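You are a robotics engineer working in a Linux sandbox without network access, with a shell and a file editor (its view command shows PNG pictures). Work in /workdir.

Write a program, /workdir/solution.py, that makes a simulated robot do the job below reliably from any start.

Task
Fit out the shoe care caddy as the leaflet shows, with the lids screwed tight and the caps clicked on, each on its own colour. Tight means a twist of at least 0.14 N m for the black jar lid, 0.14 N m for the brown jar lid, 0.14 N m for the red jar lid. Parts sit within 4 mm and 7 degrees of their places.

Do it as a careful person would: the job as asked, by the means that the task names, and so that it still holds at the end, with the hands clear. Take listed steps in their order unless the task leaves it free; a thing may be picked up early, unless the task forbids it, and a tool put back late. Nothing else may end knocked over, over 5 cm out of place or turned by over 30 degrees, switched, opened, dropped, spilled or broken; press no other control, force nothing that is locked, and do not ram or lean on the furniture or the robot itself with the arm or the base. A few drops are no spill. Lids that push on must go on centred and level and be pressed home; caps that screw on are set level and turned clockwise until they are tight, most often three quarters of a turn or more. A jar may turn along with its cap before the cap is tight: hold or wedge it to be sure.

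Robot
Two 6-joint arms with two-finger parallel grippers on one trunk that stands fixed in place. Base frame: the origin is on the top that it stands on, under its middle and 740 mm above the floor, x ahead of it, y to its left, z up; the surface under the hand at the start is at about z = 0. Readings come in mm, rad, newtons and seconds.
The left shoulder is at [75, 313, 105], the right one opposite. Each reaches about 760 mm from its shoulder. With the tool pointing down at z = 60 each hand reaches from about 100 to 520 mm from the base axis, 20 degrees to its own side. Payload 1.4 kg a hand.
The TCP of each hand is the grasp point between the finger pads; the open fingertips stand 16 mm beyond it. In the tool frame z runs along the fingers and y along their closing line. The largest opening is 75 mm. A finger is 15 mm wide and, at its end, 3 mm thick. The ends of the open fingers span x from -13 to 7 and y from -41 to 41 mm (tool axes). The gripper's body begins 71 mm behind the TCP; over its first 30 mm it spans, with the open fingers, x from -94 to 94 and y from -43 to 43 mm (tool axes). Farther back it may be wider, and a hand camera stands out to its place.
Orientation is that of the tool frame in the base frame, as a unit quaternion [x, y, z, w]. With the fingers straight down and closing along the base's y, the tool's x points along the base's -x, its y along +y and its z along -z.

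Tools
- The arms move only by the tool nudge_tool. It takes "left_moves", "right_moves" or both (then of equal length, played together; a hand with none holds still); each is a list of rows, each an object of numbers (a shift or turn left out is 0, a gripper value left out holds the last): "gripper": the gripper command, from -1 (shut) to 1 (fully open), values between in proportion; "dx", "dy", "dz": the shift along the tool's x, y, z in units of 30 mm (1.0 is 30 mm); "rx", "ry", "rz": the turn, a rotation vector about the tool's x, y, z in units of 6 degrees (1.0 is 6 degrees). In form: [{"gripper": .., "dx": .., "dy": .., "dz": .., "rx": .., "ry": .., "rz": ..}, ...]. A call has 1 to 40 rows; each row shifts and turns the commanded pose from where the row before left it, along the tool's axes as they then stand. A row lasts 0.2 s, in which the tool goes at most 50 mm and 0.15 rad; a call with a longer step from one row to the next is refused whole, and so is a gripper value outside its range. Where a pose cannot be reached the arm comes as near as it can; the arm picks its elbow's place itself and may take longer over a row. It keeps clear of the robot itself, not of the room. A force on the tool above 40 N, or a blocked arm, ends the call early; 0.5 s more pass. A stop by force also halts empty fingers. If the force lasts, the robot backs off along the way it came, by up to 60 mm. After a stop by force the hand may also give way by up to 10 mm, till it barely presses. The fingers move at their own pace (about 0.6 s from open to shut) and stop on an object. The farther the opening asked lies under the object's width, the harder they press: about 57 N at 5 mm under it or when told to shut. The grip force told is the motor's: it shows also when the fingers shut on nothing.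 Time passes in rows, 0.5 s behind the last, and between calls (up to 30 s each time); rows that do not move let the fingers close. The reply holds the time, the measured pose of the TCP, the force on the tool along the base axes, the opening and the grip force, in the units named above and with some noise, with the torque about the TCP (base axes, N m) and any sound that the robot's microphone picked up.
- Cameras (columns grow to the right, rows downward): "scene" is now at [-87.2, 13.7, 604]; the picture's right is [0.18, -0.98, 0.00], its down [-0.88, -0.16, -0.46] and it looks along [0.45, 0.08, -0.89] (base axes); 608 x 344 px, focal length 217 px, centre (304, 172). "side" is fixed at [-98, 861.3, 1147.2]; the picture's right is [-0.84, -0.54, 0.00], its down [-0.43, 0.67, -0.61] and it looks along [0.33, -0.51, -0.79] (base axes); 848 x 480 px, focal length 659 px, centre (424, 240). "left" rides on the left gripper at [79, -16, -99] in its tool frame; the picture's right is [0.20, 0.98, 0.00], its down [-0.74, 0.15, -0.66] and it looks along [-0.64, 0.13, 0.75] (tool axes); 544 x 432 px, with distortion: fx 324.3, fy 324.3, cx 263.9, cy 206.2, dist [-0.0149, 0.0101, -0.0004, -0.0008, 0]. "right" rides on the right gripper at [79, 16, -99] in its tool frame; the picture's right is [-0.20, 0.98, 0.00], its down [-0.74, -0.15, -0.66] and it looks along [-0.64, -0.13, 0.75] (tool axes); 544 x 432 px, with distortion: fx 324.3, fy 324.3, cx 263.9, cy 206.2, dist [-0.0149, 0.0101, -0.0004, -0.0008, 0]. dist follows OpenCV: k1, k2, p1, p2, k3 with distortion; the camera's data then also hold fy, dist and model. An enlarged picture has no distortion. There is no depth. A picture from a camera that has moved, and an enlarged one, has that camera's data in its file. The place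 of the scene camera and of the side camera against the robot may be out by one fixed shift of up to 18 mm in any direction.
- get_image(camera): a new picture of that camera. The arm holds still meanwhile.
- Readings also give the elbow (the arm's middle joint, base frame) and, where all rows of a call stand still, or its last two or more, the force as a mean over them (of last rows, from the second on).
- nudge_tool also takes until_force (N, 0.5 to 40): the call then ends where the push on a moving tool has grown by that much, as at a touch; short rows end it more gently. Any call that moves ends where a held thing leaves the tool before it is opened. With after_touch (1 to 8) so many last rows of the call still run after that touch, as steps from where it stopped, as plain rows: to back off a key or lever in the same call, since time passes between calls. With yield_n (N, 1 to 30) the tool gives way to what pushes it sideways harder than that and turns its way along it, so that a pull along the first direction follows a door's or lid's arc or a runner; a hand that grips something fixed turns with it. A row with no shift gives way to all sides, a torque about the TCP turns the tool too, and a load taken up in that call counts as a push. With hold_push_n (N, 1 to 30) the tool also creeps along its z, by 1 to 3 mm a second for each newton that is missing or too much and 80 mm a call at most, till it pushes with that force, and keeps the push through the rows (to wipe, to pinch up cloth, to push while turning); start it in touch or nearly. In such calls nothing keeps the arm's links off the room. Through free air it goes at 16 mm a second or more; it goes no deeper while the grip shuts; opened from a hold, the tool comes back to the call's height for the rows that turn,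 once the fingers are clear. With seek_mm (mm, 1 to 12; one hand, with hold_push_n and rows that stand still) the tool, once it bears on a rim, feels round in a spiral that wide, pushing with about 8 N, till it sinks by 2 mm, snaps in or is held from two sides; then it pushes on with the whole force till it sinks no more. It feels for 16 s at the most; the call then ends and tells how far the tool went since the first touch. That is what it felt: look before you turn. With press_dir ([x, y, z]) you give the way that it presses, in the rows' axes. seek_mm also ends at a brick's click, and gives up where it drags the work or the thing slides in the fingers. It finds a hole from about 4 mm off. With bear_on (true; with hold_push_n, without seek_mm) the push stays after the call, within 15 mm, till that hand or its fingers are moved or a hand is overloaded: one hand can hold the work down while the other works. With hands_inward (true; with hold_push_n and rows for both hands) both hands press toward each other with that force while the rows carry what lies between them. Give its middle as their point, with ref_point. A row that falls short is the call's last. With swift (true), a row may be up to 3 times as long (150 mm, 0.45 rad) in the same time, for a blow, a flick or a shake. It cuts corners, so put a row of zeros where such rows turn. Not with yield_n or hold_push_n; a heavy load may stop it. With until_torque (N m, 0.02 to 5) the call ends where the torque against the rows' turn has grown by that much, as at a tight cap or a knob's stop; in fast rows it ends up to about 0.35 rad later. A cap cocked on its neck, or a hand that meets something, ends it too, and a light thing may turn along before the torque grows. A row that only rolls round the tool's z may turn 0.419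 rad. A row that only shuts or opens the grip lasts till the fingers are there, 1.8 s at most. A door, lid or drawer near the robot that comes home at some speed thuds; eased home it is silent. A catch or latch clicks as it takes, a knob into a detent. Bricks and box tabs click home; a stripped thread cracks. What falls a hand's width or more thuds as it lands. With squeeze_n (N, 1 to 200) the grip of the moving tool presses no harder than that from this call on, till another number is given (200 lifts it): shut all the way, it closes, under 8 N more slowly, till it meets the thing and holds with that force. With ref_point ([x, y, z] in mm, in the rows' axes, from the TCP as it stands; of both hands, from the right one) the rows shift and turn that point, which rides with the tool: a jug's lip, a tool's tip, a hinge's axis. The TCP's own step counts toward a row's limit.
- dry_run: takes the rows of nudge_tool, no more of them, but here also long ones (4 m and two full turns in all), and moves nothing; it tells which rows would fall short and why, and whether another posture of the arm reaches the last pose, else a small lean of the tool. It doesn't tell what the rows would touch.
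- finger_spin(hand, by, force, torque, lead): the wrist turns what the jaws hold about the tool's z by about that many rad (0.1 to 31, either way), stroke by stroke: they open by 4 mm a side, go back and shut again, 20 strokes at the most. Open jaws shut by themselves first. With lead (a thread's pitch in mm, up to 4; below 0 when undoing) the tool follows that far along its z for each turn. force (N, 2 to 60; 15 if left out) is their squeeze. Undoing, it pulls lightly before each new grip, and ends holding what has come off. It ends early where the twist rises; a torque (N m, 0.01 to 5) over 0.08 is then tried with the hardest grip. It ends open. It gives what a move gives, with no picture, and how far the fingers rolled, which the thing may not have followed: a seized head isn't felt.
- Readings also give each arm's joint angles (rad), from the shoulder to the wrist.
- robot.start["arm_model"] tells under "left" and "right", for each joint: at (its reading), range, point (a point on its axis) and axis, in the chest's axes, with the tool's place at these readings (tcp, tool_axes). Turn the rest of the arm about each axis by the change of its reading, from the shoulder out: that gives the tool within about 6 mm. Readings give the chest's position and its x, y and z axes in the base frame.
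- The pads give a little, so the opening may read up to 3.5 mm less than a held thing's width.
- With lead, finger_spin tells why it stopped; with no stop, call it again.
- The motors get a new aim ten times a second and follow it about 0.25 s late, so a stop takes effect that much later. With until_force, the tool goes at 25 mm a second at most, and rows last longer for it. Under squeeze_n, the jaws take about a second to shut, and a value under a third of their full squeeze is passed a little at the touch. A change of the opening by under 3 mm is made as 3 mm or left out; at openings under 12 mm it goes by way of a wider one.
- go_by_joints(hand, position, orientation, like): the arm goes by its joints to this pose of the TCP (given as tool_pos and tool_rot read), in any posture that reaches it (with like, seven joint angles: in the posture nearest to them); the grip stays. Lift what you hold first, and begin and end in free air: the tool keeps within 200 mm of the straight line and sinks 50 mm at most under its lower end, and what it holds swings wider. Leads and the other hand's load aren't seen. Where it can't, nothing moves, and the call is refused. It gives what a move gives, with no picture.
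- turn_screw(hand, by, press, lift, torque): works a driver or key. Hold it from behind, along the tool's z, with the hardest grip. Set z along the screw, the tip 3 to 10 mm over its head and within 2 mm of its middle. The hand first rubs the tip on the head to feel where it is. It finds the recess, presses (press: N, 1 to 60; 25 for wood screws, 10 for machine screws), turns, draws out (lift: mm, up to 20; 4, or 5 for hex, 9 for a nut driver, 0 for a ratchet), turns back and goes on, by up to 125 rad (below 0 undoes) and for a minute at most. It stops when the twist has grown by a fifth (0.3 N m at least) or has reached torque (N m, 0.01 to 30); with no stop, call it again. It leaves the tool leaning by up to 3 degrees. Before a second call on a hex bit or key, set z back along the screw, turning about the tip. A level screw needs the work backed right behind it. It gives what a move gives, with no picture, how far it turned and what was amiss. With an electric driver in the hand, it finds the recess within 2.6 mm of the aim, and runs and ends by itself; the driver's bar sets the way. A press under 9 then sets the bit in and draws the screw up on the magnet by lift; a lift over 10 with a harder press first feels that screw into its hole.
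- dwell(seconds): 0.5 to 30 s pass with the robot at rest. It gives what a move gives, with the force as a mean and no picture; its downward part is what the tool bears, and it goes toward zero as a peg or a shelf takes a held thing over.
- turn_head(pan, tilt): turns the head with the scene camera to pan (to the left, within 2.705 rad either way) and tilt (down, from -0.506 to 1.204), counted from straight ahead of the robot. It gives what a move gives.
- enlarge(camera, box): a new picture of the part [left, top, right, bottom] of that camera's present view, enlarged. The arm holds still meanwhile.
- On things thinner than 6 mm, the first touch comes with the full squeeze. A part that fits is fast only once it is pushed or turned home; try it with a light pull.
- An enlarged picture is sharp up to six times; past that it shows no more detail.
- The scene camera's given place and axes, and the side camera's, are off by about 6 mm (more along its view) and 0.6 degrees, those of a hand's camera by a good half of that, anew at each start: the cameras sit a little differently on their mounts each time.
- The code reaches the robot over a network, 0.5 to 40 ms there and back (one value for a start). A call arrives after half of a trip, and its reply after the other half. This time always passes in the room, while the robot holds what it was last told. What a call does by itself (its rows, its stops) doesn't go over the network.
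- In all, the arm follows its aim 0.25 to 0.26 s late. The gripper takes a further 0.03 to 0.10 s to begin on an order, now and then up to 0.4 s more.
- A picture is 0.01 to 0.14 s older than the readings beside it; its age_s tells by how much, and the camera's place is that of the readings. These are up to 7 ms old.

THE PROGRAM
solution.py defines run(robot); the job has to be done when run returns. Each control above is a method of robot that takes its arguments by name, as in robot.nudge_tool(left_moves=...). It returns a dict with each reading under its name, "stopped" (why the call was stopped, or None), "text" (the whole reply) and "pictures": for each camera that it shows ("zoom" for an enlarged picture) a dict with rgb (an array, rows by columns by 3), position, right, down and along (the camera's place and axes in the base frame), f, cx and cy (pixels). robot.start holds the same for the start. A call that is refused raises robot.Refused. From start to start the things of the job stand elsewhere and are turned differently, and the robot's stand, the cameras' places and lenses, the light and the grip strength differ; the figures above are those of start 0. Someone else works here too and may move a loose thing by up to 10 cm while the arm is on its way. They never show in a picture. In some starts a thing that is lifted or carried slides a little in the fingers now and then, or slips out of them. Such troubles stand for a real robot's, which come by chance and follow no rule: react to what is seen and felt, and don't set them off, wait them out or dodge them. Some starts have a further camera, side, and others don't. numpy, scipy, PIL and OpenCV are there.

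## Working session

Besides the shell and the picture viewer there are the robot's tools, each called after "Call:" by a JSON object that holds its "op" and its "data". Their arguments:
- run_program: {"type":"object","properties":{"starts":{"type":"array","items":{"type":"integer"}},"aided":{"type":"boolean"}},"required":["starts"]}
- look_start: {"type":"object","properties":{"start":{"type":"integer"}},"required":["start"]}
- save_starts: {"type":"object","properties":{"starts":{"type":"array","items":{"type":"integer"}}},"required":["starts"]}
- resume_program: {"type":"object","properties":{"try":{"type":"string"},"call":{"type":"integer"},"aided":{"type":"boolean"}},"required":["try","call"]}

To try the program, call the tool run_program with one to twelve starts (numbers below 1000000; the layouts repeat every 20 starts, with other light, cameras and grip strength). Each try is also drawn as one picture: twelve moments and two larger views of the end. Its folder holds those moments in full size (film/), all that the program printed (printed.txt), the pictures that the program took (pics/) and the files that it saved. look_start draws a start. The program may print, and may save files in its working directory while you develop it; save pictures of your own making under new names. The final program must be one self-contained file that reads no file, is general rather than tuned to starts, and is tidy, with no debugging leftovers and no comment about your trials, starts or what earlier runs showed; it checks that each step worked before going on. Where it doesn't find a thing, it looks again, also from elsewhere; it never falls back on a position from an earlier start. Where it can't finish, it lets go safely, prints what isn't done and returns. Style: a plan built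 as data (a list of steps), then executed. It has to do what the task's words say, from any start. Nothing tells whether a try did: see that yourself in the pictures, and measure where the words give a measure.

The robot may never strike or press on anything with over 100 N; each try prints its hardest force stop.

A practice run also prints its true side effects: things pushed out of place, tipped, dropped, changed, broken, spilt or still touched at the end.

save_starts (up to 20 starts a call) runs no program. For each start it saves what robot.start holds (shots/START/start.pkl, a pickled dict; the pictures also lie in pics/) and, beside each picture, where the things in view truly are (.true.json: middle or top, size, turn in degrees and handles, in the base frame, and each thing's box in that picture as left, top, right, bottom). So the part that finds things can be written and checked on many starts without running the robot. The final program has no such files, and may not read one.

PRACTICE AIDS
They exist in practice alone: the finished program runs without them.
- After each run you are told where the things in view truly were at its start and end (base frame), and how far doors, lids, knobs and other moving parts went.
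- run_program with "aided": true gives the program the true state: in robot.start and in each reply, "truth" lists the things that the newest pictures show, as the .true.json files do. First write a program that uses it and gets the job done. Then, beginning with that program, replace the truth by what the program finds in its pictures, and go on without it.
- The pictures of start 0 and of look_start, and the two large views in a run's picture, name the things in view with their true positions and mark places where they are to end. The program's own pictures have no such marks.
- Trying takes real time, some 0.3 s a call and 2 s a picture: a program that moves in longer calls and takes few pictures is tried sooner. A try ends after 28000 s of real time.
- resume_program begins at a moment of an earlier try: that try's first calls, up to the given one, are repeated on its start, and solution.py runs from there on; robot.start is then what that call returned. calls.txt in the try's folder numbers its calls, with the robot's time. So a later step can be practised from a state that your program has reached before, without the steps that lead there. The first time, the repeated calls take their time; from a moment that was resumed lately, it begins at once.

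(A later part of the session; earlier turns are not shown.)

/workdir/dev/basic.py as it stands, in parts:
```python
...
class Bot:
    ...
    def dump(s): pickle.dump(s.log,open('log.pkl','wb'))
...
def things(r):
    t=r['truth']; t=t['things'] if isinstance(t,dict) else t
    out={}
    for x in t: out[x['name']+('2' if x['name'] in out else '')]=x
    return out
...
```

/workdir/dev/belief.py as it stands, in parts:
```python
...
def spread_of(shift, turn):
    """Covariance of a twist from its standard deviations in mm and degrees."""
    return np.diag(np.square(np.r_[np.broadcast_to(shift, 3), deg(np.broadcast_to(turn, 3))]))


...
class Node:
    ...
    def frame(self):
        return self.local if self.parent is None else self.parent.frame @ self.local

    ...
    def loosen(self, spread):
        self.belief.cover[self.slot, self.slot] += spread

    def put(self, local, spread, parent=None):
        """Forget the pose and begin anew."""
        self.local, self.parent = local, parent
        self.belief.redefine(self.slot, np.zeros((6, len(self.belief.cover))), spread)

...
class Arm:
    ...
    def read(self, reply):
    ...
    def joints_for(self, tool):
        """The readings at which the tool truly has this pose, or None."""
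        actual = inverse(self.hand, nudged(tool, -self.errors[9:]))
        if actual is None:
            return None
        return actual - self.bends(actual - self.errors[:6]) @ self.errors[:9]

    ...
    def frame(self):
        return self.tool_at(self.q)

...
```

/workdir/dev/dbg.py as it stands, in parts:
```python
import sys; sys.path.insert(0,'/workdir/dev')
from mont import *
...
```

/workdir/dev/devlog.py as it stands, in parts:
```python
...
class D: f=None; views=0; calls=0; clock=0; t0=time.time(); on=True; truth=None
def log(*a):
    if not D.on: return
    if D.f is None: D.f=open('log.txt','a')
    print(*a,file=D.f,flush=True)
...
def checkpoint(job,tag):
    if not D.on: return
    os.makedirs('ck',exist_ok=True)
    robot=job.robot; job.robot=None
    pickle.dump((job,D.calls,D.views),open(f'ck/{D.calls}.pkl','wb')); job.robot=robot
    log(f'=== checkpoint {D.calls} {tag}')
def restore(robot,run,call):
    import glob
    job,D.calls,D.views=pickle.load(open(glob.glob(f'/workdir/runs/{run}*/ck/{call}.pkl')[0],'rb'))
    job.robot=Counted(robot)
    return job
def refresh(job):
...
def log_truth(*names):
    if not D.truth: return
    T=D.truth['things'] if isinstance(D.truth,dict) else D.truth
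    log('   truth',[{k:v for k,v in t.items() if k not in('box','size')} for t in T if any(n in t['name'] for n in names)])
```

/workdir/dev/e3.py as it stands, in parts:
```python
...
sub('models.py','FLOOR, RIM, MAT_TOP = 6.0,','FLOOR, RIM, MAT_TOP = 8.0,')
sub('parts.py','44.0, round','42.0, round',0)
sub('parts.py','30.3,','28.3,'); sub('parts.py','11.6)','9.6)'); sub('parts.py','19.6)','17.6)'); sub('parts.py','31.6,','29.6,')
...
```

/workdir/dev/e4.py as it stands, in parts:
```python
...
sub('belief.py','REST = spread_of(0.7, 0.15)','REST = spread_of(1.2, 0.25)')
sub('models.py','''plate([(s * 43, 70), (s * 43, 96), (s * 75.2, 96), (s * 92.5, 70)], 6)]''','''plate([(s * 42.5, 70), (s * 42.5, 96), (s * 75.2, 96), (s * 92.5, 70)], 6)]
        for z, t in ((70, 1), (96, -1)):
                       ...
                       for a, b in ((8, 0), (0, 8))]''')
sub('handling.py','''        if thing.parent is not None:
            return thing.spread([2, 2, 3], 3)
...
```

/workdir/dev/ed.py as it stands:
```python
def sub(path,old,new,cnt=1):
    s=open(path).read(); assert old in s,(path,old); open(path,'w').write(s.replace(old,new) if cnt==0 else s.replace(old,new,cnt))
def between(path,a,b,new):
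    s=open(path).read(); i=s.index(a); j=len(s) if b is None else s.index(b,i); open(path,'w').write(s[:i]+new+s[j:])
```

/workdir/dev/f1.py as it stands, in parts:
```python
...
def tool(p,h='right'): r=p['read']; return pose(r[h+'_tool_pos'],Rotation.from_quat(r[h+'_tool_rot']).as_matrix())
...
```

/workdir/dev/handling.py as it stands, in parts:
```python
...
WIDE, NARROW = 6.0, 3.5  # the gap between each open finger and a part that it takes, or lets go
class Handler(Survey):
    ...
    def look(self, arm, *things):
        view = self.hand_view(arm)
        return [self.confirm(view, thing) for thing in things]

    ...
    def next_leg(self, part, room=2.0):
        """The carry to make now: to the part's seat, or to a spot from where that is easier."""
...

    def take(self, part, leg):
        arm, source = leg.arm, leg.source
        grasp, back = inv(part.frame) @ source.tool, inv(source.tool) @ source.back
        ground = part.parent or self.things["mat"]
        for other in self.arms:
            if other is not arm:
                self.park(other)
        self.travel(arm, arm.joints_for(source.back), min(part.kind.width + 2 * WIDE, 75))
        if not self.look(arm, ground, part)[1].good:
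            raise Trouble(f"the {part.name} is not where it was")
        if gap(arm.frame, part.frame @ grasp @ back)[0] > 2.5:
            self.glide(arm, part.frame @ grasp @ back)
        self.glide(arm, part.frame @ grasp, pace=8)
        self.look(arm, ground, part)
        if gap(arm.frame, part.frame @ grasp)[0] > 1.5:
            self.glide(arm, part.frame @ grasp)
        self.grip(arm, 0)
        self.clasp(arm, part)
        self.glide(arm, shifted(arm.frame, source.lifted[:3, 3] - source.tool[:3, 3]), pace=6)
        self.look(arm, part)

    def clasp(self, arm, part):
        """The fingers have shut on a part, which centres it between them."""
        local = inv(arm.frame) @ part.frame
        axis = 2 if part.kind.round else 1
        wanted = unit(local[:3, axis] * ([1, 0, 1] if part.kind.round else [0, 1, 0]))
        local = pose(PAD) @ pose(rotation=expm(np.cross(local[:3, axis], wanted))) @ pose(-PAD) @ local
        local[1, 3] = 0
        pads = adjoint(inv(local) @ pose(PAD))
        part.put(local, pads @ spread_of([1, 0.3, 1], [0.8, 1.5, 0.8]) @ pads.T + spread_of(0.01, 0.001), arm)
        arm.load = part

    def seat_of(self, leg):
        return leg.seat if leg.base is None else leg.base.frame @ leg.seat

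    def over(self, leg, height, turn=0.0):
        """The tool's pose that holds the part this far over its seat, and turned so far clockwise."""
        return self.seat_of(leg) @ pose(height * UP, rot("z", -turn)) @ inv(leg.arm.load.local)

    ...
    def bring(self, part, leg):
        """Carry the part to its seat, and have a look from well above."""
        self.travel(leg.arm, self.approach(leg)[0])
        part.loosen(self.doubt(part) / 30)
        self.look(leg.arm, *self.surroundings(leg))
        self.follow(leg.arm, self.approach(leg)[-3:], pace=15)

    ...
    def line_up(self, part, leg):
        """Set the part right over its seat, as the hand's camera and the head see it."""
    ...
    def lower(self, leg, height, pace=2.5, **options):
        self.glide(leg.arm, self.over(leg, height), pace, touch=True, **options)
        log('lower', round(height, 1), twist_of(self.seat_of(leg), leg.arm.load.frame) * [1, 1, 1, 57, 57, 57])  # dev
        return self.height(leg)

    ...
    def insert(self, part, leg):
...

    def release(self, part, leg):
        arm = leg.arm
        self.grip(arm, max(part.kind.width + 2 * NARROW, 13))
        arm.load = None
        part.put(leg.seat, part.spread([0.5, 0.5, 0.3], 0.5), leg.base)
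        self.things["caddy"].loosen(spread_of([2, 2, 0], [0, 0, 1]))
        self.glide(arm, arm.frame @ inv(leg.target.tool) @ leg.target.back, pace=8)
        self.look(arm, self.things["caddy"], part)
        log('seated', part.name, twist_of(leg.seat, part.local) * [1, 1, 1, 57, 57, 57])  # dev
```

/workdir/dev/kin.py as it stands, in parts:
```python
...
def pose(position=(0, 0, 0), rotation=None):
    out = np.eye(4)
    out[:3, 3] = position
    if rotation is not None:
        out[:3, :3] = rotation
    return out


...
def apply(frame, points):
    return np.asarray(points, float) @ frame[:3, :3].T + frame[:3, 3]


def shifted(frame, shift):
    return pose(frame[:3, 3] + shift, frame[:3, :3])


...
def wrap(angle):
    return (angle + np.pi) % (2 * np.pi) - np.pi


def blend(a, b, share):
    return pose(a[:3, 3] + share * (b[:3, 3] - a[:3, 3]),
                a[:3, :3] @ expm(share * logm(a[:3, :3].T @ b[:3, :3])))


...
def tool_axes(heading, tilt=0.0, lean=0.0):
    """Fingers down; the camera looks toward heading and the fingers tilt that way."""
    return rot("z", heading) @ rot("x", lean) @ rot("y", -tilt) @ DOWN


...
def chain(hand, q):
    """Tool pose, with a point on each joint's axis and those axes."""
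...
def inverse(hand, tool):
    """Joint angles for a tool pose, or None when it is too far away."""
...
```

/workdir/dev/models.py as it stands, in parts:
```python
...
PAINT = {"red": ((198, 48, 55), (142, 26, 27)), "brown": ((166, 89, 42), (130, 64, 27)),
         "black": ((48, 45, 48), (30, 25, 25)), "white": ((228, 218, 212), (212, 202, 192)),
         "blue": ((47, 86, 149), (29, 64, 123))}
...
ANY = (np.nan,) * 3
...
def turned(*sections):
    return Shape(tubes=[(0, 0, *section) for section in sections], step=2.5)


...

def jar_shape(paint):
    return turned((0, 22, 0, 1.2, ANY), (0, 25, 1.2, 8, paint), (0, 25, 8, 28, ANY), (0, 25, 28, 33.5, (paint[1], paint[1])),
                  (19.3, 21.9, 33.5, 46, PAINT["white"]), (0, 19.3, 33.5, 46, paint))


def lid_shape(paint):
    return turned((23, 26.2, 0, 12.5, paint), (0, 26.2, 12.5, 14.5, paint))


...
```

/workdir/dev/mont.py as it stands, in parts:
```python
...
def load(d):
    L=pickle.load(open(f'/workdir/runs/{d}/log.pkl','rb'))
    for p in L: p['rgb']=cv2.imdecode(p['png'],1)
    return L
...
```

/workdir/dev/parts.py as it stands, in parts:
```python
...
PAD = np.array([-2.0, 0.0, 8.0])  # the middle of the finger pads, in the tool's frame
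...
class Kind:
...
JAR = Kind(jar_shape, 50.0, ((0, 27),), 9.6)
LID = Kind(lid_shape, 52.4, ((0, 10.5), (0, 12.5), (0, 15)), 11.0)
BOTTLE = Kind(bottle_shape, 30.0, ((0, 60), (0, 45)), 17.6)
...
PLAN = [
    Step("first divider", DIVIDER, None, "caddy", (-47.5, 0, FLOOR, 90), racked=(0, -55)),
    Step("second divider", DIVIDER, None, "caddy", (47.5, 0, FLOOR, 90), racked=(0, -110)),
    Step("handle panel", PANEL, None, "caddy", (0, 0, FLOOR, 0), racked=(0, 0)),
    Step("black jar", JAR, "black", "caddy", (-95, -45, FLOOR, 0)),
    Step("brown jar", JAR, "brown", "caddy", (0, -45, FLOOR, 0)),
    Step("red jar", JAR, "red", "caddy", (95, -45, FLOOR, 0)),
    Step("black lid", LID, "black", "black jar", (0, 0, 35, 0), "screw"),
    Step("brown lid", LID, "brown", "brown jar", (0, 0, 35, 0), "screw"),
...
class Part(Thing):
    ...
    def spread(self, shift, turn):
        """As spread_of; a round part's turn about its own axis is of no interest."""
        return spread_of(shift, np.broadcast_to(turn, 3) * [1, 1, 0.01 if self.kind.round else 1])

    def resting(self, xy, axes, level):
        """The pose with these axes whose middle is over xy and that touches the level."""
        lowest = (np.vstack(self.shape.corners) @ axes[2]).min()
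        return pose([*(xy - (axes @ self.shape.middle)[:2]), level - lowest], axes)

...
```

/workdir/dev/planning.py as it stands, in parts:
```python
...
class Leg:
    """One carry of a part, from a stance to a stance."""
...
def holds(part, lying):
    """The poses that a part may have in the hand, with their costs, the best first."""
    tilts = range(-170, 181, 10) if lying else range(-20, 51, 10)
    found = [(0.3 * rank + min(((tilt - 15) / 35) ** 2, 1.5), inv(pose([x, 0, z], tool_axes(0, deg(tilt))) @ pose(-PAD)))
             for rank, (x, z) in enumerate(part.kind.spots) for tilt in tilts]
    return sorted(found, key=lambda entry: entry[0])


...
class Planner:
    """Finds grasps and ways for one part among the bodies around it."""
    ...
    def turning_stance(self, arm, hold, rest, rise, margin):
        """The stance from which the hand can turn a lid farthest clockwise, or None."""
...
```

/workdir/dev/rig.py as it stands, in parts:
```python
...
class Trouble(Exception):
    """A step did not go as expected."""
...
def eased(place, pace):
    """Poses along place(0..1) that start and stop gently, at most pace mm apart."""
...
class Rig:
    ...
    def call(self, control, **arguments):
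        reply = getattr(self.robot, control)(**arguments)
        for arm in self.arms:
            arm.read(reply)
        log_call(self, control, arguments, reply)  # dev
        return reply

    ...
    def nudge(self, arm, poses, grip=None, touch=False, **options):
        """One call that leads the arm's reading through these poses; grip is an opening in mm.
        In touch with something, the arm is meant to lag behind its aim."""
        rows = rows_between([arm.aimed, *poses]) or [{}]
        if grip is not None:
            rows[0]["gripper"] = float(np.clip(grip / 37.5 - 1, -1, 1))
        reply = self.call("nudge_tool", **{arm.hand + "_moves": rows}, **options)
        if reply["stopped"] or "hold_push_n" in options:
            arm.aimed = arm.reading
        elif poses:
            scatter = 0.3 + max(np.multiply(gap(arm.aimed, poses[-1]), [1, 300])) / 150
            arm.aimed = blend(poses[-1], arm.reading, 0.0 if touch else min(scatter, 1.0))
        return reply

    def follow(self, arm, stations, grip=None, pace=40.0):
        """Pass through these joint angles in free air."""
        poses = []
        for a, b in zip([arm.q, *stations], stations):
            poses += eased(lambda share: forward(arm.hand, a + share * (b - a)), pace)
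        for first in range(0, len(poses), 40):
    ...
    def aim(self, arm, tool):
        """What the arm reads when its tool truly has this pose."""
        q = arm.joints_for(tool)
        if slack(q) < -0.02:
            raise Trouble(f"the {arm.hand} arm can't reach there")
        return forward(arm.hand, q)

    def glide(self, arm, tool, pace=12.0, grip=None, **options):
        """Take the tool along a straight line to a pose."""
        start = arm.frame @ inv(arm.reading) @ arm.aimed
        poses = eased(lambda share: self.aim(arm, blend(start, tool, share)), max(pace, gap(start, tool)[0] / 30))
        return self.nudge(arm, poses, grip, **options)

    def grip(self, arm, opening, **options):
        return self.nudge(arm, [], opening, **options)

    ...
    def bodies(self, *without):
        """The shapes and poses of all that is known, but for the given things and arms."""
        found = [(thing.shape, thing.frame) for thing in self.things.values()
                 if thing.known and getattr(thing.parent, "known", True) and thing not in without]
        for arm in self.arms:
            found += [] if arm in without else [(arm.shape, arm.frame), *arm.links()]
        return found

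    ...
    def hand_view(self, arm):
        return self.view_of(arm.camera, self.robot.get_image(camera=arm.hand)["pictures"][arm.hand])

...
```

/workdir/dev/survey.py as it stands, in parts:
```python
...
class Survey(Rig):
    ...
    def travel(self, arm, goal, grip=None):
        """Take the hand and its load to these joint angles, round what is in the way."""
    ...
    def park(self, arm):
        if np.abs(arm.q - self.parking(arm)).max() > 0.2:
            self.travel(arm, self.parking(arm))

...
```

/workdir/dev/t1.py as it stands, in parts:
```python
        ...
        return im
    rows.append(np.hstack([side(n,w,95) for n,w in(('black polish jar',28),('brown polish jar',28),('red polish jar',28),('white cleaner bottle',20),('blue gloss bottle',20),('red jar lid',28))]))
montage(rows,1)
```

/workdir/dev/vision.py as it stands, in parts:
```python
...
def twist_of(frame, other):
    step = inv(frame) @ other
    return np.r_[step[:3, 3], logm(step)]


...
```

```bash
cd /workdir/dev; cat > x.py <<'EOF'
from ed import *
sub('models.py','turned((23, 26.2, 0, 12.5, paint), (0, 26.2, 12.5, 14.5, paint))','turned((22.8, 26, 0, 13, side), (0, 26, 13, 14.3, side), (0, 25.05, 14.3, 15, paint))')
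sub('models.py','def lid_shape(paint):\n','def lid_shape(paint):\n    side = (paint[1], paint[1])\n')
between('models.py','def jar_shape','def lid_shape','''def jar_shape(paint):
    return turned((0, 22, 0, 0.8, ANY), (0, 25, 0.8, 8, paint), (0, 25, 8, 28, ANY), (0, 25, 28, 33.2, (paint[1], paint[1])),
                  (19.3, 22.2, 33.2, 46, PAINT["white"]), (0, 19.3, 33.2, 46, paint))


''')
sub('parts.py','Kind(lid_shape, 52.4,','Kind(lid_shape, 52.0,')
EOF
python x.py
cat > ../solution.py <<'EOF'
import os
os.environ['OMP_NUM_THREADS']='1'
import sys
sys.path.insert(0,'/workdir/dev')
from handling import *
def run(robot):
    s=refresh(restore(robot,'024_start12',184))
    part=s.things['black lid']; leg=s.leg; jar=leg.base
    s.lower(leg,4); leg.seat=shifted(leg.seat,3*UP); s.release(part,leg)
    planner=Planner(part,s.bodies(part,*s.arms)); opts=[]
    for arm in s.arms:
        for cost,hold in holds(part,False):
            if abs(apply(inv(hold),PAD)[2]-10.5)<0.1:
                st=planner.turning_stance(arm,hold,part.frame,5,NARROW)
                if st: opts.append((cost+st.cost,arm,hold,st))
    c,arm,hold,st=min(opts,key=lambda o:o[0]); log('turning',arm.hand,c,np.degrees(st.sweep),inv(hold)[:3,2])
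    leg=s.leg=Leg(arm,hold,st,st,c,jar,inv(jar.frame)@st.rest)
    grasp=inv(part.frame)@st.tool
    for other in s.arms:
        if other is not arm: s.park(other)
    s.travel(arm,arm.joints_for(st.back),64)
    s.look(arm,s.things['caddy'],jar,part)
    s.glide(arm,part.frame@grasp,pace=8); s.look(arm,s.things['caddy'],jar,part); s.glide(arm,part.frame@grasp)
    checkpoint(s,'at lid')
    rel=inv(jar.frame)@part.frame; log('lid on jar',rel[:3,3])
    def at(h,a): return jar.frame@pose([0,0,h],rot('z',np.arctan2(rel[1,0],rel[0,0])-a))@grasp
    h=rel[2,3]
    def report(tag):
        axis=jar.frame[:3,3]; M=arm.moment+np.cross((arm.frame[:3,3]-axis)/1000,arm.force)
        l=inv(jar.frame)@arm.frame@inv(grasp)
        log(tag,'Mz %.2f'%M[2],'lid',l[:3,3],'ang %.0f'%np.degrees(np.arctan2(rel[1,0],rel[0,0])-np.arctan2(l[1,0],l[0,0])))
        return l[2,3]
    for k in range(9):
        s.grip(arm,0); report('shut')
        s.glide(arm,at(h-4,0),touch=True); h=report('pressed')
        r=s.nudge(arm,eased(lambda u: s.aim(arm,at(h-4-0.5*u,u*st.sweep)),20),touch=True,until_torque=0.2); h=report('turned')
        a=np.arctan2(rel[1,0],rel[0,0])-np.arctan2(*(inv(jar.frame)@arm.frame@inv(grasp))[1::-1,0]); a=wrap(a)
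        if r['stopped']:
            checkpoint(s,'tight'); s.hand_view(arm); log_truth('black jar','black pol'); return
        s.glide(arm,at(h,a),touch=True); s.grip(arm,59)
        s.nudge(arm,eased(lambda u: s.aim(arm,at(h,(1-u)*a)),40))
        s.hand_view(arm); log_truth('black jar','black pol')
EOF
```

```text
(no output)
```

Call:
{"op": "resume_program", "data": {"try": "runs/024_start12", "call": 184, "aided": true}}

```text
start 12: the program ran to its end; ended at 516 s after 72 calls; force stops 0; side effects: none; picture: runs/025_start12/film.png
truly, at the start (base frame, mm): shoe care caddy middle [330.0, 9.0, 25.0], turned -96.0 degrees; slotted divider middle [337.0, 333.0, 29.0], turned -90.0 degrees; slotted divider middle [282.0, 333.0, 29.0], turned -90.0 degrees; handle panel middle [392.0, 333.0, 66.0], turned -90.0 degrees; black dauber middle [215.0, 368.0, 64.0], turned -90.0 degrees; brown dauber middle [215.0, 298.0, 64.0], turned -90.0 degrees; red dauber middle [215.0, 438.0, 64.0], turned -90.0 degrees; shoe horn middle [215.0, 233.0, 64.0], turned -90.0 degrees; black polish jar middle [293.0, -210.0, 31.0], turned -90.0 degrees; brown polish jar middle [293.0, -293.0, 31.0], turned -90.0 degrees; red polish jar middle [280.0, -363.0, 31.0], turned 16.0 degrees; white cleaner bottle middle [378.0, -323.0, 55.0], turned -90.0 degrees; blue gloss bottle middle [374.0, -394.0, 55.0], turned 24.0 degrees; black jar lid middle [170.0, -284.0, 15.0], turned -80.0 degrees; brown jar lid middle [193.0, -382.0, 16.0], turned -156.0 degrees; red jar lid middle [210.0, -210.0, 16.0], turned -90.0 degrees
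truly, at the end (base frame, mm): shoe care caddy middle [332.0, 9.0, 25.0], turned -96.0 degrees; slotted divider middle [337.0, 56.0, 29.0], turned 174.0 degrees; slotted divider middle [327.0, -39.0, 29.0], turned 174.0 degrees; handle panel middle [332.0, 8.0, 66.0], turned 84.0 degrees; black dauber middle [215.0, 368.0, 64.0], turned -90.0 degrees; brown dauber middle [215.0, 298.0, 64.0], turned -90.0 degrees; red dauber middle [215.0, 438.0, 64.0], turned -90.0 degrees; shoe horn middle [215.0, 233.0, 64.0], turned -90.0 degrees; black polish jar middle [298.0, 108.0, 31.0], turned -180.0 degrees; brown polish jar middle [287.0, 13.0, 31.0], turned 10.0 degrees; red polish jar middle [277.0, -81.0, 31.0], turned 76.0 degrees; white cleaner bottle middle [378.0, -323.0, 55.0], turned -90.0 degrees; blue gloss bottle middle [374.0, -394.0, 55.0], turned 24.0 degrees; black jar lid middle [298.0, 108.0, 50.0], turned -63.0 degrees; brown jar lid middle [193.0, -382.0, 16.0], turned -156.0 degrees; red jar lid middle [210.0, -210.0, 16.0], turned -90.0 degrees
```

```bash
cd /workdir/dev; W=250 ./lg 025 | grep -v ^view | sed -E "s/'name': |'centre': |'foot_top_z': //g" | awk '/at lid/{f=1} !f || !/^#/ || /until/'
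```

```text
#185 t=403.1 l n=5 tool=[286.28 114.25 64.6] F=[-5.6 1.2 11.9] M=[0.25 0.02 -0.01] w=50.4 ff=57.0 
lower 4 [2.03 1.57 4.42 0.11 -0.41 -0.06]
#186 t=404.4 l n=1 g=59.0 tool=[287.24 113.76 63.69] F=[-0.9 -1.2 0.6] M=[0.02 0. 0.] w=59.2 ff=0.1 
#187 t=406.6 l n=8 tool=[262.96 123.54 93.74] F=[0.3 0.3 -0.1] M=[-0.01 -0.02 -0.04] w=59.2 ff=0.0 
 fit v65 caddy: share 0.74 n 622 blur 2.9 d [0.49 -0.13 1.79] [-0.04 -0.14 0.02] chi 2.1
 fit v65 black lid: share 0.62 n 120 blur 1.1 d [0.15 -0.1 0.11] [-0.3 0.46 -0.03] chi 1.1
 fit v65 black lid: share 0.68 n 120 blur 6.2 d [-2.12 -0.87 -0.67] [-2.23 -0.97 -0.01] chi 1.4
seated black lid [0.11 -0.06 0.06 -0.2 0.28 -0.]
turning left 5.190622574966609 50.0 [0.64 0. -0.77]
#189 t=412.7 l n=9 g=64.0 tool=[258.63 100.3 95.59] F=[-0.1 0.5 -0.3] M=[0. -0.03 -0.01] w=64.3 ff=0.2 
 fit v66 caddy: share 0.74 n 449 blur 2.1 d [0.79 0.45 1.15] [-0.36 -0.19 -0.26] chi 2.4
 fit v66 black jar: share 0.62 n 34 blur 0.4 d [0.06 0.06 -0.01] [-0.02 0.04 0.] chi 0.5
 fit v66 black jar: share 0.81 n 36 blur 6.7 d [1.5 0.13 -0.51] [-0.76 -1.12 -0.] chi 0.9
 fit v66 black lid: share 0.67 n 126 blur 0.6 d [-0.09 0.14 -0.21] [-0.71 -0.43 -0.01] chi 2.6
 fit v66 black lid: share 0.74 n 125 blur 5.8 d [0.03 -0.44 -0.3] [-1.33 -0.63 0.] chi 0.5
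#191 t=416.6 l n=8 tool=[285.83 109.5 63.2] F=[0.1 0. 0.7] M=[0.01 0. 0.02] w=64.3 ff=0.1 
 fit v67 caddy: share 0.81 n 358 blur 1.4 d [-0.59 -0.09 -0.02] [-0.14 -0.09 0.12] chi 1.3
 fit v67 black jar: share 0.68 n 37 blur 0.5 d [0.03 0.04 0.1] [-0. 0.02 0.] chi 0.8
 fit v67 black jar: share 0.68 n 38 blur 8.6 d [0.83 -0.07 0.87] [1.06 -0.31 -0.] chi 0.6
 fit v67 black lid: share 0.67 n 113 blur 0.6 d [-0.26 -0.51 -0.39] [-0.27 0.08 0.02] chi 2.5
 fit v67 black lid: share 0.69 n 114 blur 7.7 d [-0.43 -0.74 -0.55] [-0.22 0.36 0.] chi 0.5
#193 t=418.7 l n=1 tool=[286.14 109.56 62.06] F=[-0.1 -0.5 0.7] M=[0. 0. 0.01] w=64.3 ff=0.1 
=== checkpoint 193 at lid
lid on jar [0.15 0.02 37.7]
shut Mz 0.01 lid [-0.09 0.38 37.97] ang 0
pressed Mz 0.04 lid [-0.19 0.84 37.26] ang 0
#196 t=424.9 l n=17 {'until_torque': 0.2} tool=[287.62 115.14 60.58] F=[-7.3 3.3 12.3] M=[0.16 -0.02 0.04] w=50.8 ff=56.9 
turned Mz 0.05 lid [0.13 1.08 36.95] ang -310
 truth [{'black polish jar', [296.0, 109.0, 31.0], 'yaw': -162.0, 'tilt': 0, [8.0, 54.0]}, {'black jar lid', [296.0, 109.0, 53.0], 'yaw': -21.0, 'tilt': 0, [46.0, 61.0]}]
shut Mz -0.01 lid [0.12 0.36 36.64] ang 0
pressed Mz -0.01 lid [-0.09 1.04 35.82] ang -0
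#203 t=435.4 l n=17 {'until_torque': 0.2} tool=[288.24 114.96 58.28] F=[-4.9 0.6 10.1] M=[0.2 0.03 0.03] w=50.8 ff=56.9 
turned Mz 0.05 lid [0.59 1.69 34.7] ang -310
 truth [{'black polish jar', [297.0, 109.0, 31.0], 'yaw': -163.0, 'tilt': 0, [8.0, 54.0]}, {'black jar lid', [297.0, 109.0, 53.0], 'yaw': -71.0, 'tilt': 0, [45.0, 60.0]}]
shut Mz 0.03 lid [-0.18 0.85 35.34] ang -0
pressed Mz -0.00 lid [-0.72 1.69 34.29] ang -0
#210 t=446.2 l n=17 {'until_torque': 0.2} tool=[288.07 114.37 56.81] F=[-6.4 3.7 14.6] M=[0.14 -0.07 0.06] w=50.8 ff=57.3 
turned Mz 0.07 lid [0.95 1.4 33.2] ang -310
 truth [{'black polish jar', [297.0, 108.0, 31.0], 'yaw': -163.0, 'tilt': 0, [8.0, 54.0]}, {'black jar lid', [297.0, 108.0, 52.0], 'yaw': -121.0, 'tilt': 0, [45.0, 60.0]}]
shut Mz -0.02 lid [0.3 0.24 32.55] ang -0
pressed Mz -0.01 lid [-0.08 0.73 32.21] ang -0
#217 t=456.7 l n=17 {'until_torque': 0.2} tool=[287.56 114.49 54.61] F=[-3.6 1.3 9.6] M=[0.12 -0.04 0.04] w=50.8 ff=56.8 
turned Mz 0.05 lid [0.69 0.96 30.98] ang -311
 truth [{'black polish jar', [297.0, 109.0, 31.0], 'yaw': -165.0, 'tilt': 0, [8.0, 54.0]}, {'black jar lid', [297.0, 109.0, 52.0], 'yaw': -172.0, 'tilt': 0, [45.0, 60.0]}]
shut Mz 0.02 lid [0.7 0.26 31.56] ang -0
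pressed Mz -0.05 lid [-0.3 0.98 30.98] ang 0
#224 t=467.6 l n=17 {'until_torque': 0.2} tool=[288.07 114.45 53.37] F=[-5. 1.8 10.2] M=[0.22 -0.07 0.07] w=50.8 ff=57.3 
turned Mz 0.08 lid [1.01 1.43 29.79] ang -310
 truth [{'black polish jar', [297.0, 108.0, 31.0], 'yaw': -166.0, 'tilt': 0, [8.0, 54.0]}, {'black jar lid', [297.0, 108.0, 52.0], 'yaw': 138.0, 'tilt': 0, [44.0, 59.0]}]
shut Mz -0.05 lid [-0.09 0.6 30.19] ang -0
pressed Mz 0.03 lid [-0.62 1.64 29.38] ang 0
#231 t=478.3 l n=17 {'until_torque': 0.2} tool=[288.27 114.46 51.55] F=[-5.7 2.1 11.5] M=[0.2 -0.09 0.03] w=50.8 ff=56.7 
turned Mz 0.04 lid [1.07 1.78 28.] ang -310
 truth [{'black polish jar', [298.0, 108.0, 31.0], 'yaw': -164.0, 'tilt': 0, [8.0, 54.0]}, {'black jar lid', [298.0, 108.0, 51.0], 'yaw': 87.0, 'tilt': 0, [44.0, 59.0]}]
shut Mz -0.02 lid [-0.47 0.38 26.92] ang 0
pressed Mz -0.00 lid [-0.48 0.88 26.33] ang 0
#238 t=488.9 l n=17 {'until_torque': 0.2} tool=[287.38 115.08 48.39] F=[-6.9 2.8 12.9] M=[0.15 -0.11 0.06] w=50.8 ff=56.6 
turned Mz 0.07 lid [0.1 1.12 24.77] ang -310
 truth [{'black polish jar', [298.0, 108.0, 31.0], 'yaw': -164.0, 'tilt': 0, [8.0, 54.0]}, {'black jar lid', [298.0, 108.0, 51.0], 'yaw': 37.0, 'tilt': 0, [43.0, 58.0]}]
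shut Mz 0.01 lid [-0.22 1.14 25.65] ang -0
pressed Mz 0.04 lid [-0.42 1.83 24.55] ang 0
#245 t=499.7 l n=17 {'until_torque': 0.2} tool=[288.37 114.36 47.01] F=[-5.8 3.1 13.3] M=[0.08 -0.14 0.02] w=50.8 ff=56.8 
turned Mz 0.03 lid [1.14 1.87 23.43] ang -310
 truth [{'black polish jar', [298.0, 108.0, 31.0], 'yaw': -163.0, 'tilt': 0, [8.0, 54.0]}, {'black jar lid', [298.0, 108.0, 50.0], 'yaw': -13.0, 'tilt': 0, [43.0, 58.0]}]
shut Mz -0.00 lid [0.86 0.84 22.84] ang 0
pressed Mz 0.02 lid [0.08 1.33 22.54] ang 0
#252 t=511.9 l n=17 {'until_torque': 0.2} tool=[288.04 115.06 45.16] F=[-5.5 1.5 11.1] M=[0.12 -0.15 0.12] w=50.6 ff=56.7 
turned Mz 0.13 lid [0.34 1.67 21.52] ang -311
 truth [{'black polish jar', [298.0, 108.0, 31.0], 'yaw': -180.0, 'tilt': 0, [8.0, 54.0]}, {'black jar lid', [298.0, 108.0, 50.0], 'yaw': -63.0, 'tilt': 0, [43.0, 58.0]}]
```

```bash
cd /workdir/dev; tail -3 ../runs/025_start12/calls.txt | cut -c1-100; cat >> devlog.py <<'EOF'
def log_spring(arm,poses):
    if D.on and poses and np.linalg.norm(arm.force)+10*np.linalg.norm(arm.moment)>4:
        with open('spring.pkl','ab') as f: pickle.dump((arm.hand,inverse(arm.hand,poses[-1]),arm.q,arm.force,arm.moment),f)
EOF
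python - <<'EOF'
from ed import *
sub('rig.py','''        if reply["stopped"] or "hold_push_n"''','''        log_spring(arm, [] if reply["stopped"] else poses)  # dev
        if reply["stopped"] or "hold_push_n"''')
EOF
cat > ../solution.py <<'EOF'
import os
os.environ['OMP_NUM_THREADS']='1'
import sys
sys.path.insert(0,'/workdir/dev')
from handling import *
def run(robot):
    s=refresh(restore(robot,'025_start12',193)); D.calls=256
    for a in s.arms: a.read(robot.start); a.aimed=a.reading
    part=s.things['black lid']; leg=s.leg; jar=leg.base; arm=leg.arm; st=leg.target
    grasp=inv(part.frame)@st.rest@inv(leg.hold); grasp=inv(leg.hold); rel=inv(jar.frame)@st.rest
    part.put(pose([0,0,34.3],rel[:3,:3]),part.spread(0.5,0.5),jar)
    def at(h,a,d=(0,0)): return shifted(jar.frame@pose([0,0,h],rot('z',np.arctan2(rel[1,0],rel[0,0])-a))@grasp,[*d,0])
    def report(tag):
        axis=jar.frame[:3,3]; M=arm.moment+np.cross((arm.frame[:3,3]-axis)/1000,arm.force)
        l=inv(jar.frame)@arm.frame@inv(grasp)
        s.hand_view(arm); T=D.truth['things'] if isinstance(D.truth,dict) else D.truth
        y=[t['yaw'] for t in T if t['name'] in('black polish jar','black jar lid')]
        log(tag,'Mz %.2f'%M[2],'F',arm.force,'lid',l[:3,3],'ang %.1f'%np.degrees(wrap(np.arctan2(rel[1,0],rel[0,0])-np.arctan2(l[1,0],l[0,0]))),y)
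    s.glide(arm,at(34.3,0)); s.look(arm,s.things['caddy'],part); s.glide(arm,at(34.3,0))
    s.grip(arm,0); report('shut')
    for d in (4,8,11):
        s.glide(arm,at(34.3-d,0),touch=True); report('pressed')
    for a in (2,4,6,9,12,16,20,30,26,22,18,14,10,5,0):
        s.glide(arm,at(23.3,deg(a)),touch=True); report('turn %d'%a)
    for d in ((4,0),(-4,0),(0,4),(0,-4)):
        s.glide(arm,at(25,0,d),touch=True); report('side')
EOF
```

```text
254 513.6 s nudge_tool
255 516.1 s nudge_tool
256 516.2 s get_image
```

Call:
{"op": "resume_program", "data": {"try": "runs/025_start12", "call": 256, "aided": true}}

```text
start 12: the program ran to its end; ended at 547 s after 49 calls; force stops 0; side effects: jar black lid is still touched; picture: runs/026_start12/film.png
truly, at the start (base frame, mm): shoe care caddy middle [330.0, 9.0, 25.0], turned -96.0 degrees; slotted divider middle [337.0, 333.0, 29.0], turned -90.0 degrees; slotted divider middle [282.0, 333.0, 29.0], turned -90.0 degrees; handle panel middle [392.0, 333.0, 66.0], turned -90.0 degrees; black dauber middle [215.0, 368.0, 64.0], turned -90.0 degrees; brown dauber middle [215.0, 298.0, 64.0], turned -90.0 degrees; red dauber middle [215.0, 438.0, 64.0], turned -90.0 degrees; shoe horn middle [215.0, 233.0, 64.0], turned -90.0 degrees; black polish jar middle [293.0, -210.0, 31.0], turned -90.0 degrees; brown polish jar middle [293.0, -293.0, 31.0], turned -90.0 degrees; red polish jar middle [280.0, -363.0, 31.0], turned 16.0 degrees; white cleaner bottle middle [378.0, -323.0, 55.0], turned -90.0 degrees; blue gloss bottle middle [374.0, -394.0, 55.0], turned 24.0 degrees; black jar lid middle [170.0, -284.0, 15.0], turned -80.0 degrees; brown jar lid middle [193.0, -382.0, 16.0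], turned -156.0 degrees; red jar lid middle [210.0, -210.0, 16.0], turned -90.0 degrees
truly, at the end (base frame, mm): shoe care caddy middle [333.0, 9.0, 25.0], turned -96.0 degrees; slotted divider middle [339.0, 56.0, 29.0], turned 174.0 degrees; slotted divider middle [328.0, -39.0, 29.0], turned 174.0 degrees; handle panel middle [334.0, 8.0, 66.0], turned 84.0 degrees; black dauber middle [215.0, 368.0, 64.0], turned -90.0 degrees; brown dauber middle [215.0, 298.0, 64.0], turned -90.0 degrees; red dauber middle [215.0, 438.0, 64.0], turned -90.0 degrees; shoe horn middle [215.0, 233.0, 64.0], turned -90.0 degrees; black polish jar middle [300.0, 108.0, 31.0], turned -170.0 degrees; brown polish jar middle [289.0, 13.0, 31.0], turned 10.0 degrees; red polish jar middle [278.0, -81.0, 31.0], turned 76.0 degrees; white cleaner bottle middle [378.0, -323.0, 55.0], turned -90.0 degrees; blue gloss bottle middle [374.0, -394.0, 55.0], turned 24.0 degrees; black jar lid middle [300.0, 108.0, 50.0], turned -63.0 degrees; brown jar lid middle [193.0, -382.0, 16.0], turned -156.0 degrees; red jar lid middle [210.0, -210.0, 16.0], turned -90.0 degrees
```

```bash
cd /workdir/dev; W=250 ./lg 026 | grep -v ^view | awk '!/^#/ || /stop|heard|sound/'; cat > spring.py <<'EOF'
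import pickle,glob,sys
from kin import *
np.set_printoptions(precision=2,suppress=True,linewidth=200)
X=[];Y=[]
for p in sum((glob.glob(f'/workdir/runs/{r}*/spring.pkl') for r in sys.argv[1:]),[]):
    f=open(p,'rb')
    while True:
        try: h,qc,q,F,M=pickle.load(f)
        except EOFError: break
        T,pts,sp=chain(h,q); tau=np.einsum('ij,ij->i',sp,np.cross((T[:3,3]-pts)/1000,F)+M)
        X.append(q-qc);Y.append(tau)
X=np.array(X);Y=np.array(Y); k=(X*Y).sum(0)/(X*X).sum(0); print(len(X),'K',k,'res',(Y-k*X).std(0),'tau',np.sqrt((Y**2).mean(0)))
EOF
python spring.py 026
```

```text
 fit v68 caddy: share 0.78 n 351 blur 1.2 d [1.48 0.33 0.61] [-0.14 -0.23 -0.27] chi 2.7
 fit v68 black lid: share 0.57 n 92 blur 1.5 d [-0.18 -0.31 -0.37] [-0.08 -0.52 -0.] chi 1.4
 fit v68 black lid: share 0.63 n 90 blur 7.5 d [-0.36 -0.43 0.2] [-0.04 -1.74 -0.] chi 0.6
shut Mz -0.02 F [-0.4 -0.3 0.5] lid [-0.71 -0.75 34.59] ang -0.3 [-180.0, -62.0]
pressed Mz -0.04 F [-1.3 -0.7 8.2] lid [-0.9 0.27 33.7] ang -0.3 [-180.0, -63.0]
pressed Mz 0.09 F [-4.3 -1.5 17.6] lid [-1.39 1.27 33.19] ang -0.1 [-180.0, -63.0]
pressed Mz 0.07 F [-7.7 -1.6 21.3] lid [-1.4 1.3 32.19] ang 0.2 [180.0, -63.0]
turn 2 Mz 0.11 F [-8.9 -1.4 21.4] lid [-1.32 1.48 32.36] ang 1.6 [180.0, -64.0]
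turn 4 Mz 0.08 F [-9.1 -2.1 20.6] lid [-1.46 1.96 31.93] ang 3.8 [179.0, -67.0]
turn 6 Mz 0.22 F [-11.4 -1.1 22.4] lid [-1.47 2.41 31.52] ang 5.7 [179.0, -69.0]
turn 9 Mz 0.13 F [-9.6 -0.7 20.1] lid [-1.04 1.97 31.54] ang 8.6 [178.0, -71.0]
turn 12 Mz 0.16 F [-9.5 -0.5 19.3] lid [-1.05 2.48 32.04] ang 11.2 [177.0, -74.0]
turn 16 Mz 0.21 F [-11.2 0.6 20.9] lid [-1.14 2.6 31.37] ang 15.5 [174.0, -78.0]
turn 20 Mz 0.24 F [-11.2 0.9 18.5] lid [-1.61 2.28 30.34] ang 19.5 [171.0, -82.0]
turn 30 Mz 0.16 F [-9.4 2.7 18.3] lid [-1.35 2.42 30.09] ang 29.4 [161.0, -92.0]
turn 26 Mz 0.00 F [-10.3 3.2 17.4] lid [-0.18 2.22 30.54] ang 26.9 [163.0, -90.0]
turn 22 Mz -0.19 F [-9.1 4.2 19.6] lid [-0.25 2.37 30.86] ang 23.0 [167.0, -86.0]
turn 18 Mz -0.13 F [-7.7 1.3 19.5] lid [-0.25 2.53 31.47] ang 19.0 [170.0, -82.0]
turn 14 Mz -0.13 F [-8.7 1.9 19.1] lid [0.05 2.86 31.18] ang 15.1 [174.0, -78.0]
turn 10 Mz -0.10 F [-8.1 1.2 19.6] lid [0.33 2.74 31.67] ang 11.0 [178.0, -74.0]
turn 5 Mz -0.11 F [-10.2 -1.7 22.2] lid [0.76 2.86 32.2] ang 6.2 [-177.0, -69.0]
turn 0 Mz -0.07 F [-6.9 -1.2 20.4] lid [0.7 3.15 32.79] ang 1.5 [-172.0, -64.0]
side Mz -0.07 F [-11.8 -1.2 21.9] lid [0.61 4.4 33.17] ang 1.2 [-172.0, -64.0]
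side Mz -0.03 F [-2.5 -1.4 15.4] lid [0.76 2.38 33.72] ang 0.4 [-171.0, -63.0]
side Mz -0.00 F [-7.2 -4.5 18.2] lid [-0.11 3.99 33.81] ang 0.4 [-171.0, -63.0]
side Mz -0.04 F [-4.8 2.5 16.] lid [1.57 2.64 33.54] ang -0.1 [-170.0, -63.0]
22 K [195.48 340.09 287.92   6.14   7.31   6.3 ] res [0.59 1.28 1.32 0.2  0.15 0.05] tau [1.7  4.93 4.02 0.24 0.25 0.14]
```

```bash
cd /workdir/dev; cat > x.py <<'EOF'
from ed import *
sub('parts.py','(0, 0, 35, 0), "screw"','(0, 0, 38, 0), "screw"',0)
sub('parts.py','(0, 12.5), (0, 15)), 11.0)','(0, 12.5), (0, 15)), 8.0)')
sub('rig.py','''            arm.aimed = blend(poses[-1], arm.reading, 0.0 if touch else min(scatter, 1.0))
        return reply
''','''            arm.aimed = blend(poses[-1], arm.reading, 0.0 if touch else min(scatter, 1.0))
        if arm.load and not arm.load.fills(arm.opening):
            part, arm.load = arm.load, None
            part.put(part.frame, part.spread(10, 10))
            part.known = False
            raise Trouble(f"the {part.name} slipped out of the fingers")
        return reply
''')
sub('parts.py','''    def resting(self''','''    def fills(self, opening):
        """Whether shut fingers that stand this far apart can be holding the part."""
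        return 0.85 * self.kind.width - 1.5 < opening < self.kind.width + 3

    def resting(self''')
sub('handling.py','''        return self.seat_of(leg) @ pose(height * UP, rot("z", -turn)) @ inv(leg.arm.load.local)''','''        hold = leg.arm.load.local if leg.arm.load else leg.hold
        return self.seat_of(leg) @ pose(height * UP, rot("z", -turn)) @ inv(hold)''')
between('handling.py','    def take(self','    def clasp(','''    def reach(self, part, leg):
        """Put the open fingers round a part."""
        arm, source = leg.arm, leg.source
        grasp, back = inv(part.frame) @ source.tool, inv(source.tool) @ source.back
        ground = part.parent or self.things["mat"]
        things = [thing for thing in (ground.parent, ground, part) if thing and thing.known]
        for other in self.arms:
            if other is not arm:
                self.park(other)
        self.travel(arm, arm.joints_for(source.back), min(part.kind.width + 2 * WIDE, 75))
        if not self.look(arm, *things)[-1].good:
            raise Trouble(f"the {part.name} is not where it was")
        if gap(arm.frame, part.frame @ grasp @ back)[0] > 2.5:
            self.glide(arm, part.frame @ grasp @ back)
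        self.glide(arm, part.frame @ grasp, pace=8)
        self.look(arm, *things)
        if gap(arm.frame, part.frame @ grasp)[0] > 1.5:
            self.glide(arm, part.frame @ grasp)

    def take(self, part, leg):
        arm, source = leg.arm, leg.source
        self.reach(part, leg)
        self.grip(arm, 0, squeeze_n=part.kind.squeeze)
        if not part.fills(arm.opening):
            raise Trouble(f"the fingers missed the {part.name}")
        self.clasp(arm, part)
        self.glide(arm, shifted(arm.frame, source.lifted[:3, 3] - source.tool[:3, 3]), pace=6)
        self.look(arm, part)

''')
between('handling.py','    def release(',None,'''    def press(self, leg, force, sunk=0.0):
        """Bear on the part with about this force; gives how far the aim then lies below the seat."""
        for _ in range(7):
            self.glide(leg.arm, self.over(leg, -sunk), pace=3, touch=True)
            missing = force - np.linalg.norm(leg.arm.force)
            if abs(missing) < 3:
                break
            sunk += min(missing / 3.2, 5)
        return sunk

    def release(self, part, leg):
        arm, arm.load = leg.arm, None
        self.grip(arm, max(part.kind.width + 2 * NARROW, 13))
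        part.put(leg.seat, part.spread([0.5, 0.5, 0.3], 0.5), leg.base)
        self.things["caddy"].loosen(spread_of([2, 2, 0], [0, 0, 1]))
        self.glide(arm, arm.frame @ inv(leg.target.tool) @ leg.target.back, pace=8)
        self.look(arm, self.things["caddy"], part)
        log('seated', part.name, twist_of(leg.seat, part.local) * [1, 1, 1, 57, 57, 57])  # dev

    # ---- screwing

    def turning_leg(self, lid):
        """A grasp to turn a lid by.  The soft wrist pushes along the fingers,
        so tilted ones also wedge the jar against its ring."""
        planner, legs = Planner(lid, self.bodies(lid, *self.arms)), []
        for tilt, cost in ((40, 0.0), (30, 0.5), (20, 2.0), (50, 2.5), (0, 5.0), (-20, 5.0)):
            hold = inv(pose([0, 0, 10.5], tool_axes(0, deg(tilt))) @ pose(-PAD))
            for arm in self.arms:
                stance = planner.turning_stance(arm, hold, lid.parent.frame @ lid.seat, 5, NARROW)
                if stance:
                    legs.append(Leg(arm, hold, stance, stance, cost + stance.cost, lid.parent,
                                    inv(lid.parent.frame) @ stance.rest))
        if not legs:
            raise Trouble(f"there is no room to turn the {lid.name}")
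        return min(legs, key=lambda leg: leg.cost)

    def swing(self, leg, height, start, end, pace, **options):
        """Turn the hand about the seat's axis."""
        poses = eased(lambda share: self.aim(leg.arm, self.over(leg, height, start + share * (end - start))), pace)
        return self.nudge(leg.arm, poses, **options)

    def twist(self, leg, count):
        """The clockwise torque about the seat's axis, as the mean of some readings."""
        arm, readings = leg.arm, []
        for k in range(count):
            if k:
                self.call("dwell", seconds=0.5)
            readings.append(arm.moment[2] + np.cross(arm.frame[:3, 3] - self.seat_of(leg)[:3, 3], arm.force)[2] / 1000)
        return float(np.mean(readings))

    def stroke(self, leg, force, sunk):
        """Grip the lid, turn it under a push, and let go; gives the twist reached and how far the push went."""
        arm, sweep = leg.arm, leg.target.sweep
        self.grip(arm, 0, squeeze_n=200)
        if not leg.arm.opening > LID.width - 4:
            raise Trouble("the fingers missed the lid")
        sunk = self.press(leg, force, sunk)
        if self.swing(leg, -sunk, 0, sweep, 25, touch=True)["stopped"]:
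            raise Trouble("the hand was stopped while it turned a lid")
        twist = self.twist(leg, 5 if force > 20 else 2)
        self.glide(arm, self.over(leg, 0, sweep), touch=True)
        self.grip(arm, LID.width + 2 * NARROW)
        self.swing(leg, 0, sweep, 0, 40)
        return twist, sunk

    def screw(self, lid):
        """Run the lid down under a light push.  Then tighten it under a hard one, which keeps the jar from turning."""
        leg, caddy = self.turning_leg(lid), self.things["caddy"]
        log('turning', leg.arm.hand, 'cost %.1f' % leg.cost, 'sweep %.0f' % np.degrees(leg.target.sweep), inv(leg.hold)[:3, 2])  # dev
        self.reach(lid, leg)
        turned, sunk, twists = 0.0, 3.0, []
        while sum(twist > 1.25 * TIGHT for twist in twists[-2:]) < 2:
            if turned > deg(900):
                raise Trouble(f"the {lid.name} doesn't get tight")
            hard = turned > deg(450) or turned > deg(150) and max(twists[2:], default=0) > 0.1
            twist, sunk = self.stroke(leg, 30 if hard else 10, sunk)
            turned, twists = turned + leg.target.sweep, twists + [twist]
            leg.seat[2, 3] = lid.seat[2, 3] - min(turned / (2 * np.pi) * PITCH, RUN)
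            lid.put(leg.seat.copy(), lid.spread([0.5, 0.5, 0.8], 0.5), leg.base)
            caddy.loosen(spread_of([1, 1, 0], [0, 0, 0.3]))
            self.look(leg.arm, caddy, lid)
            log('stroke %.0f' % np.degrees(turned), 'twist %.2f' % twist, 'sunk %.1f' % sunk, lid.local[:3, 3], truth_of(lid.step.colour))  # dev
        self.glide(leg.arm, leg.arm.frame @ inv(leg.target.tool) @ leg.target.back, pace=8)
''')
sub('handling.py','lets go\n','''lets go
TIGHT = 0.14  # N m
PITCH, RUN = 3.0, 3.7  # of a lid's thread, and how far a lid goes down on it
''')
EOF
python x.py
cat >> devlog.py <<'EOF'
def truth_of(key):
    if not D.truth: return ''
    T=D.truth['things'] if isinstance(D.truth,dict) else D.truth
    return ' '.join(f"{t['centre']} y{t['yaw']:.0f} t{t['tilt']}" for t in T if key in t['name'] and 'daub' not in t['name'])
EOF
cat > ../solution.py <<'EOF'
import os
os.environ['OMP_NUM_THREADS']='1'
import sys
sys.path.insert(0,'/workdir/dev')
from handling import *
def run(robot):
    s=refresh(restore(robot,'025_start12',193)); D.calls=256
    for a in s.arms: a.read(robot.start); a.aimed=a.reading
    part=s.things['black lid']; part.put(pose([0,0,34.3]),part.spread(0.5,0.5),part.parent); part.done=True
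    s.glide(s.leg.arm,s.leg.target.back)
    for step in PLAN[7:12]:
        part=s.things[step.name]
        while True:
            leg=s.leg=s.next_leg(part)
            s.take(part,leg); s.bring(part,leg)
            if step.action=='click' and leg.base:
                s.line_up(part,leg); checkpoint(s,'over '+part.name); return
            s.insert(part,leg); s.release(part,leg); checkpoint(s,'set '+part.name)
            if leg.base: break
        if step.action=='screw': s.screw(part)
        part.done=True; checkpoint(s,'done '+part.name)
EOF
```

```text
(no output)
```

Call:
{"op": "resume_program", "data": {"try": "runs/025_start12", "call": 256, "aided": true}}

```text
start 12: the program crashed; ended at 537 s after 4 calls; force stops 0; side effects: none; picture: runs/027_start12/film.png
truly, at the start (base frame, mm): shoe care caddy middle [330.0, 9.0, 25.0], turned -96.0 degrees; slotted divider middle [337.0, 333.0, 29.0], turned -90.0 degrees; slotted divider middle [282.0, 333.0, 29.0], turned -90.0 degrees; handle panel middle [392.0, 333.0, 66.0], turned -90.0 degrees; black dauber middle [215.0, 368.0, 64.0], turned -90.0 degrees; brown dauber middle [215.0, 298.0, 64.0], turned -90.0 degrees; red dauber middle [215.0, 438.0, 64.0], turned -90.0 degrees; shoe horn middle [215.0, 233.0, 64.0], turned -90.0 degrees; black polish jar middle [293.0, -210.0, 31.0], turned -90.0 degrees; brown polish jar middle [293.0, -293.0, 31.0], turned -90.0 degrees; red polish jar middle [280.0, -363.0, 31.0], turned 16.0 degrees; white cleaner bottle middle [378.0, -323.0, 55.0], turned -90.0 degrees; blue gloss bottle middle [374.0, -394.0, 55.0], turned 24.0 degrees; black jar lid middle [170.0, -284.0, 15.0], turned -80.0 degrees; brown jar lid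 middle [193.0, -382.0, 16.0], turned -156.0 degrees; red jar lid middle [210.0, -210.0, 16.0], turned -90.0 degrees
truly, at the end (base frame, mm): shoe care caddy middle [332.0, 9.0, 25.0], turned -96.0 degrees; slotted divider middle [337.0, 56.0, 29.0], turned 174.0 degrees; slotted divider middle [327.0, -39.0, 29.0], turned 174.0 degrees; handle panel middle [332.0, 8.0, 66.0], turned 84.0 degrees; black dauber middle [215.0, 368.0, 64.0], turned -90.0 degrees; brown dauber middle [215.0, 298.0, 64.0], turned -90.0 degrees; red dauber middle [215.0, 438.0, 64.0], turned -90.0 degrees; shoe horn middle [215.0, 233.0, 64.0], turned -90.0 degrees; black polish jar middle [298.0, 108.0, 31.0], turned -180.0 degrees; brown polish jar middle [287.0, 13.0, 31.0], turned 10.0 degrees; red polish jar middle [277.0, -81.0, 31.0], turned 76.0 degrees; white cleaner bottle middle [378.0, -323.0, 55.0], turned -90.0 degrees; blue gloss bottle middle [374.0, -394.0, 55.0], turned 24.0 degrees; black jar lid middle [298.0, 108.0, 50.0], turned -63.0 degrees; brown jar lid middle [193.0, -382.0, 16.0], turned -156.0 degrees; red jar lid middle [210.0, -210.0, 16.0], turned -90.0 degrees
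Traceback (most recent call last):
  File "solution.py", line 15, in run
    s.take(part,leg); s.bring(part,leg)
    ~~~~~~^^^^^^^^^^
  File "/workdir/dev/handling.py", line 115, in take
    self.reach(part, leg)
    ~~~~~~~~~~^^^^^^^^^^^
  File "/workdir/dev/handling.py", line 105, in reach
    raise Trouble(f"the {part.name} is not where it was")
rig.Trouble: the brown lid is not where it was
```

```bash
cd /workdir/dev; W=190 ./lg 027 | grep -v ^view | grep -E "^(rel|seated|leg|===|stroke|turning|lower -3)|seek|stop|heard|sound|g=0.0.*w=(2|3)"
```

```text
leg brown lid right to brown jar cost 6.8 hold [-2. 0. 23.] [0. 0. -1.]
```

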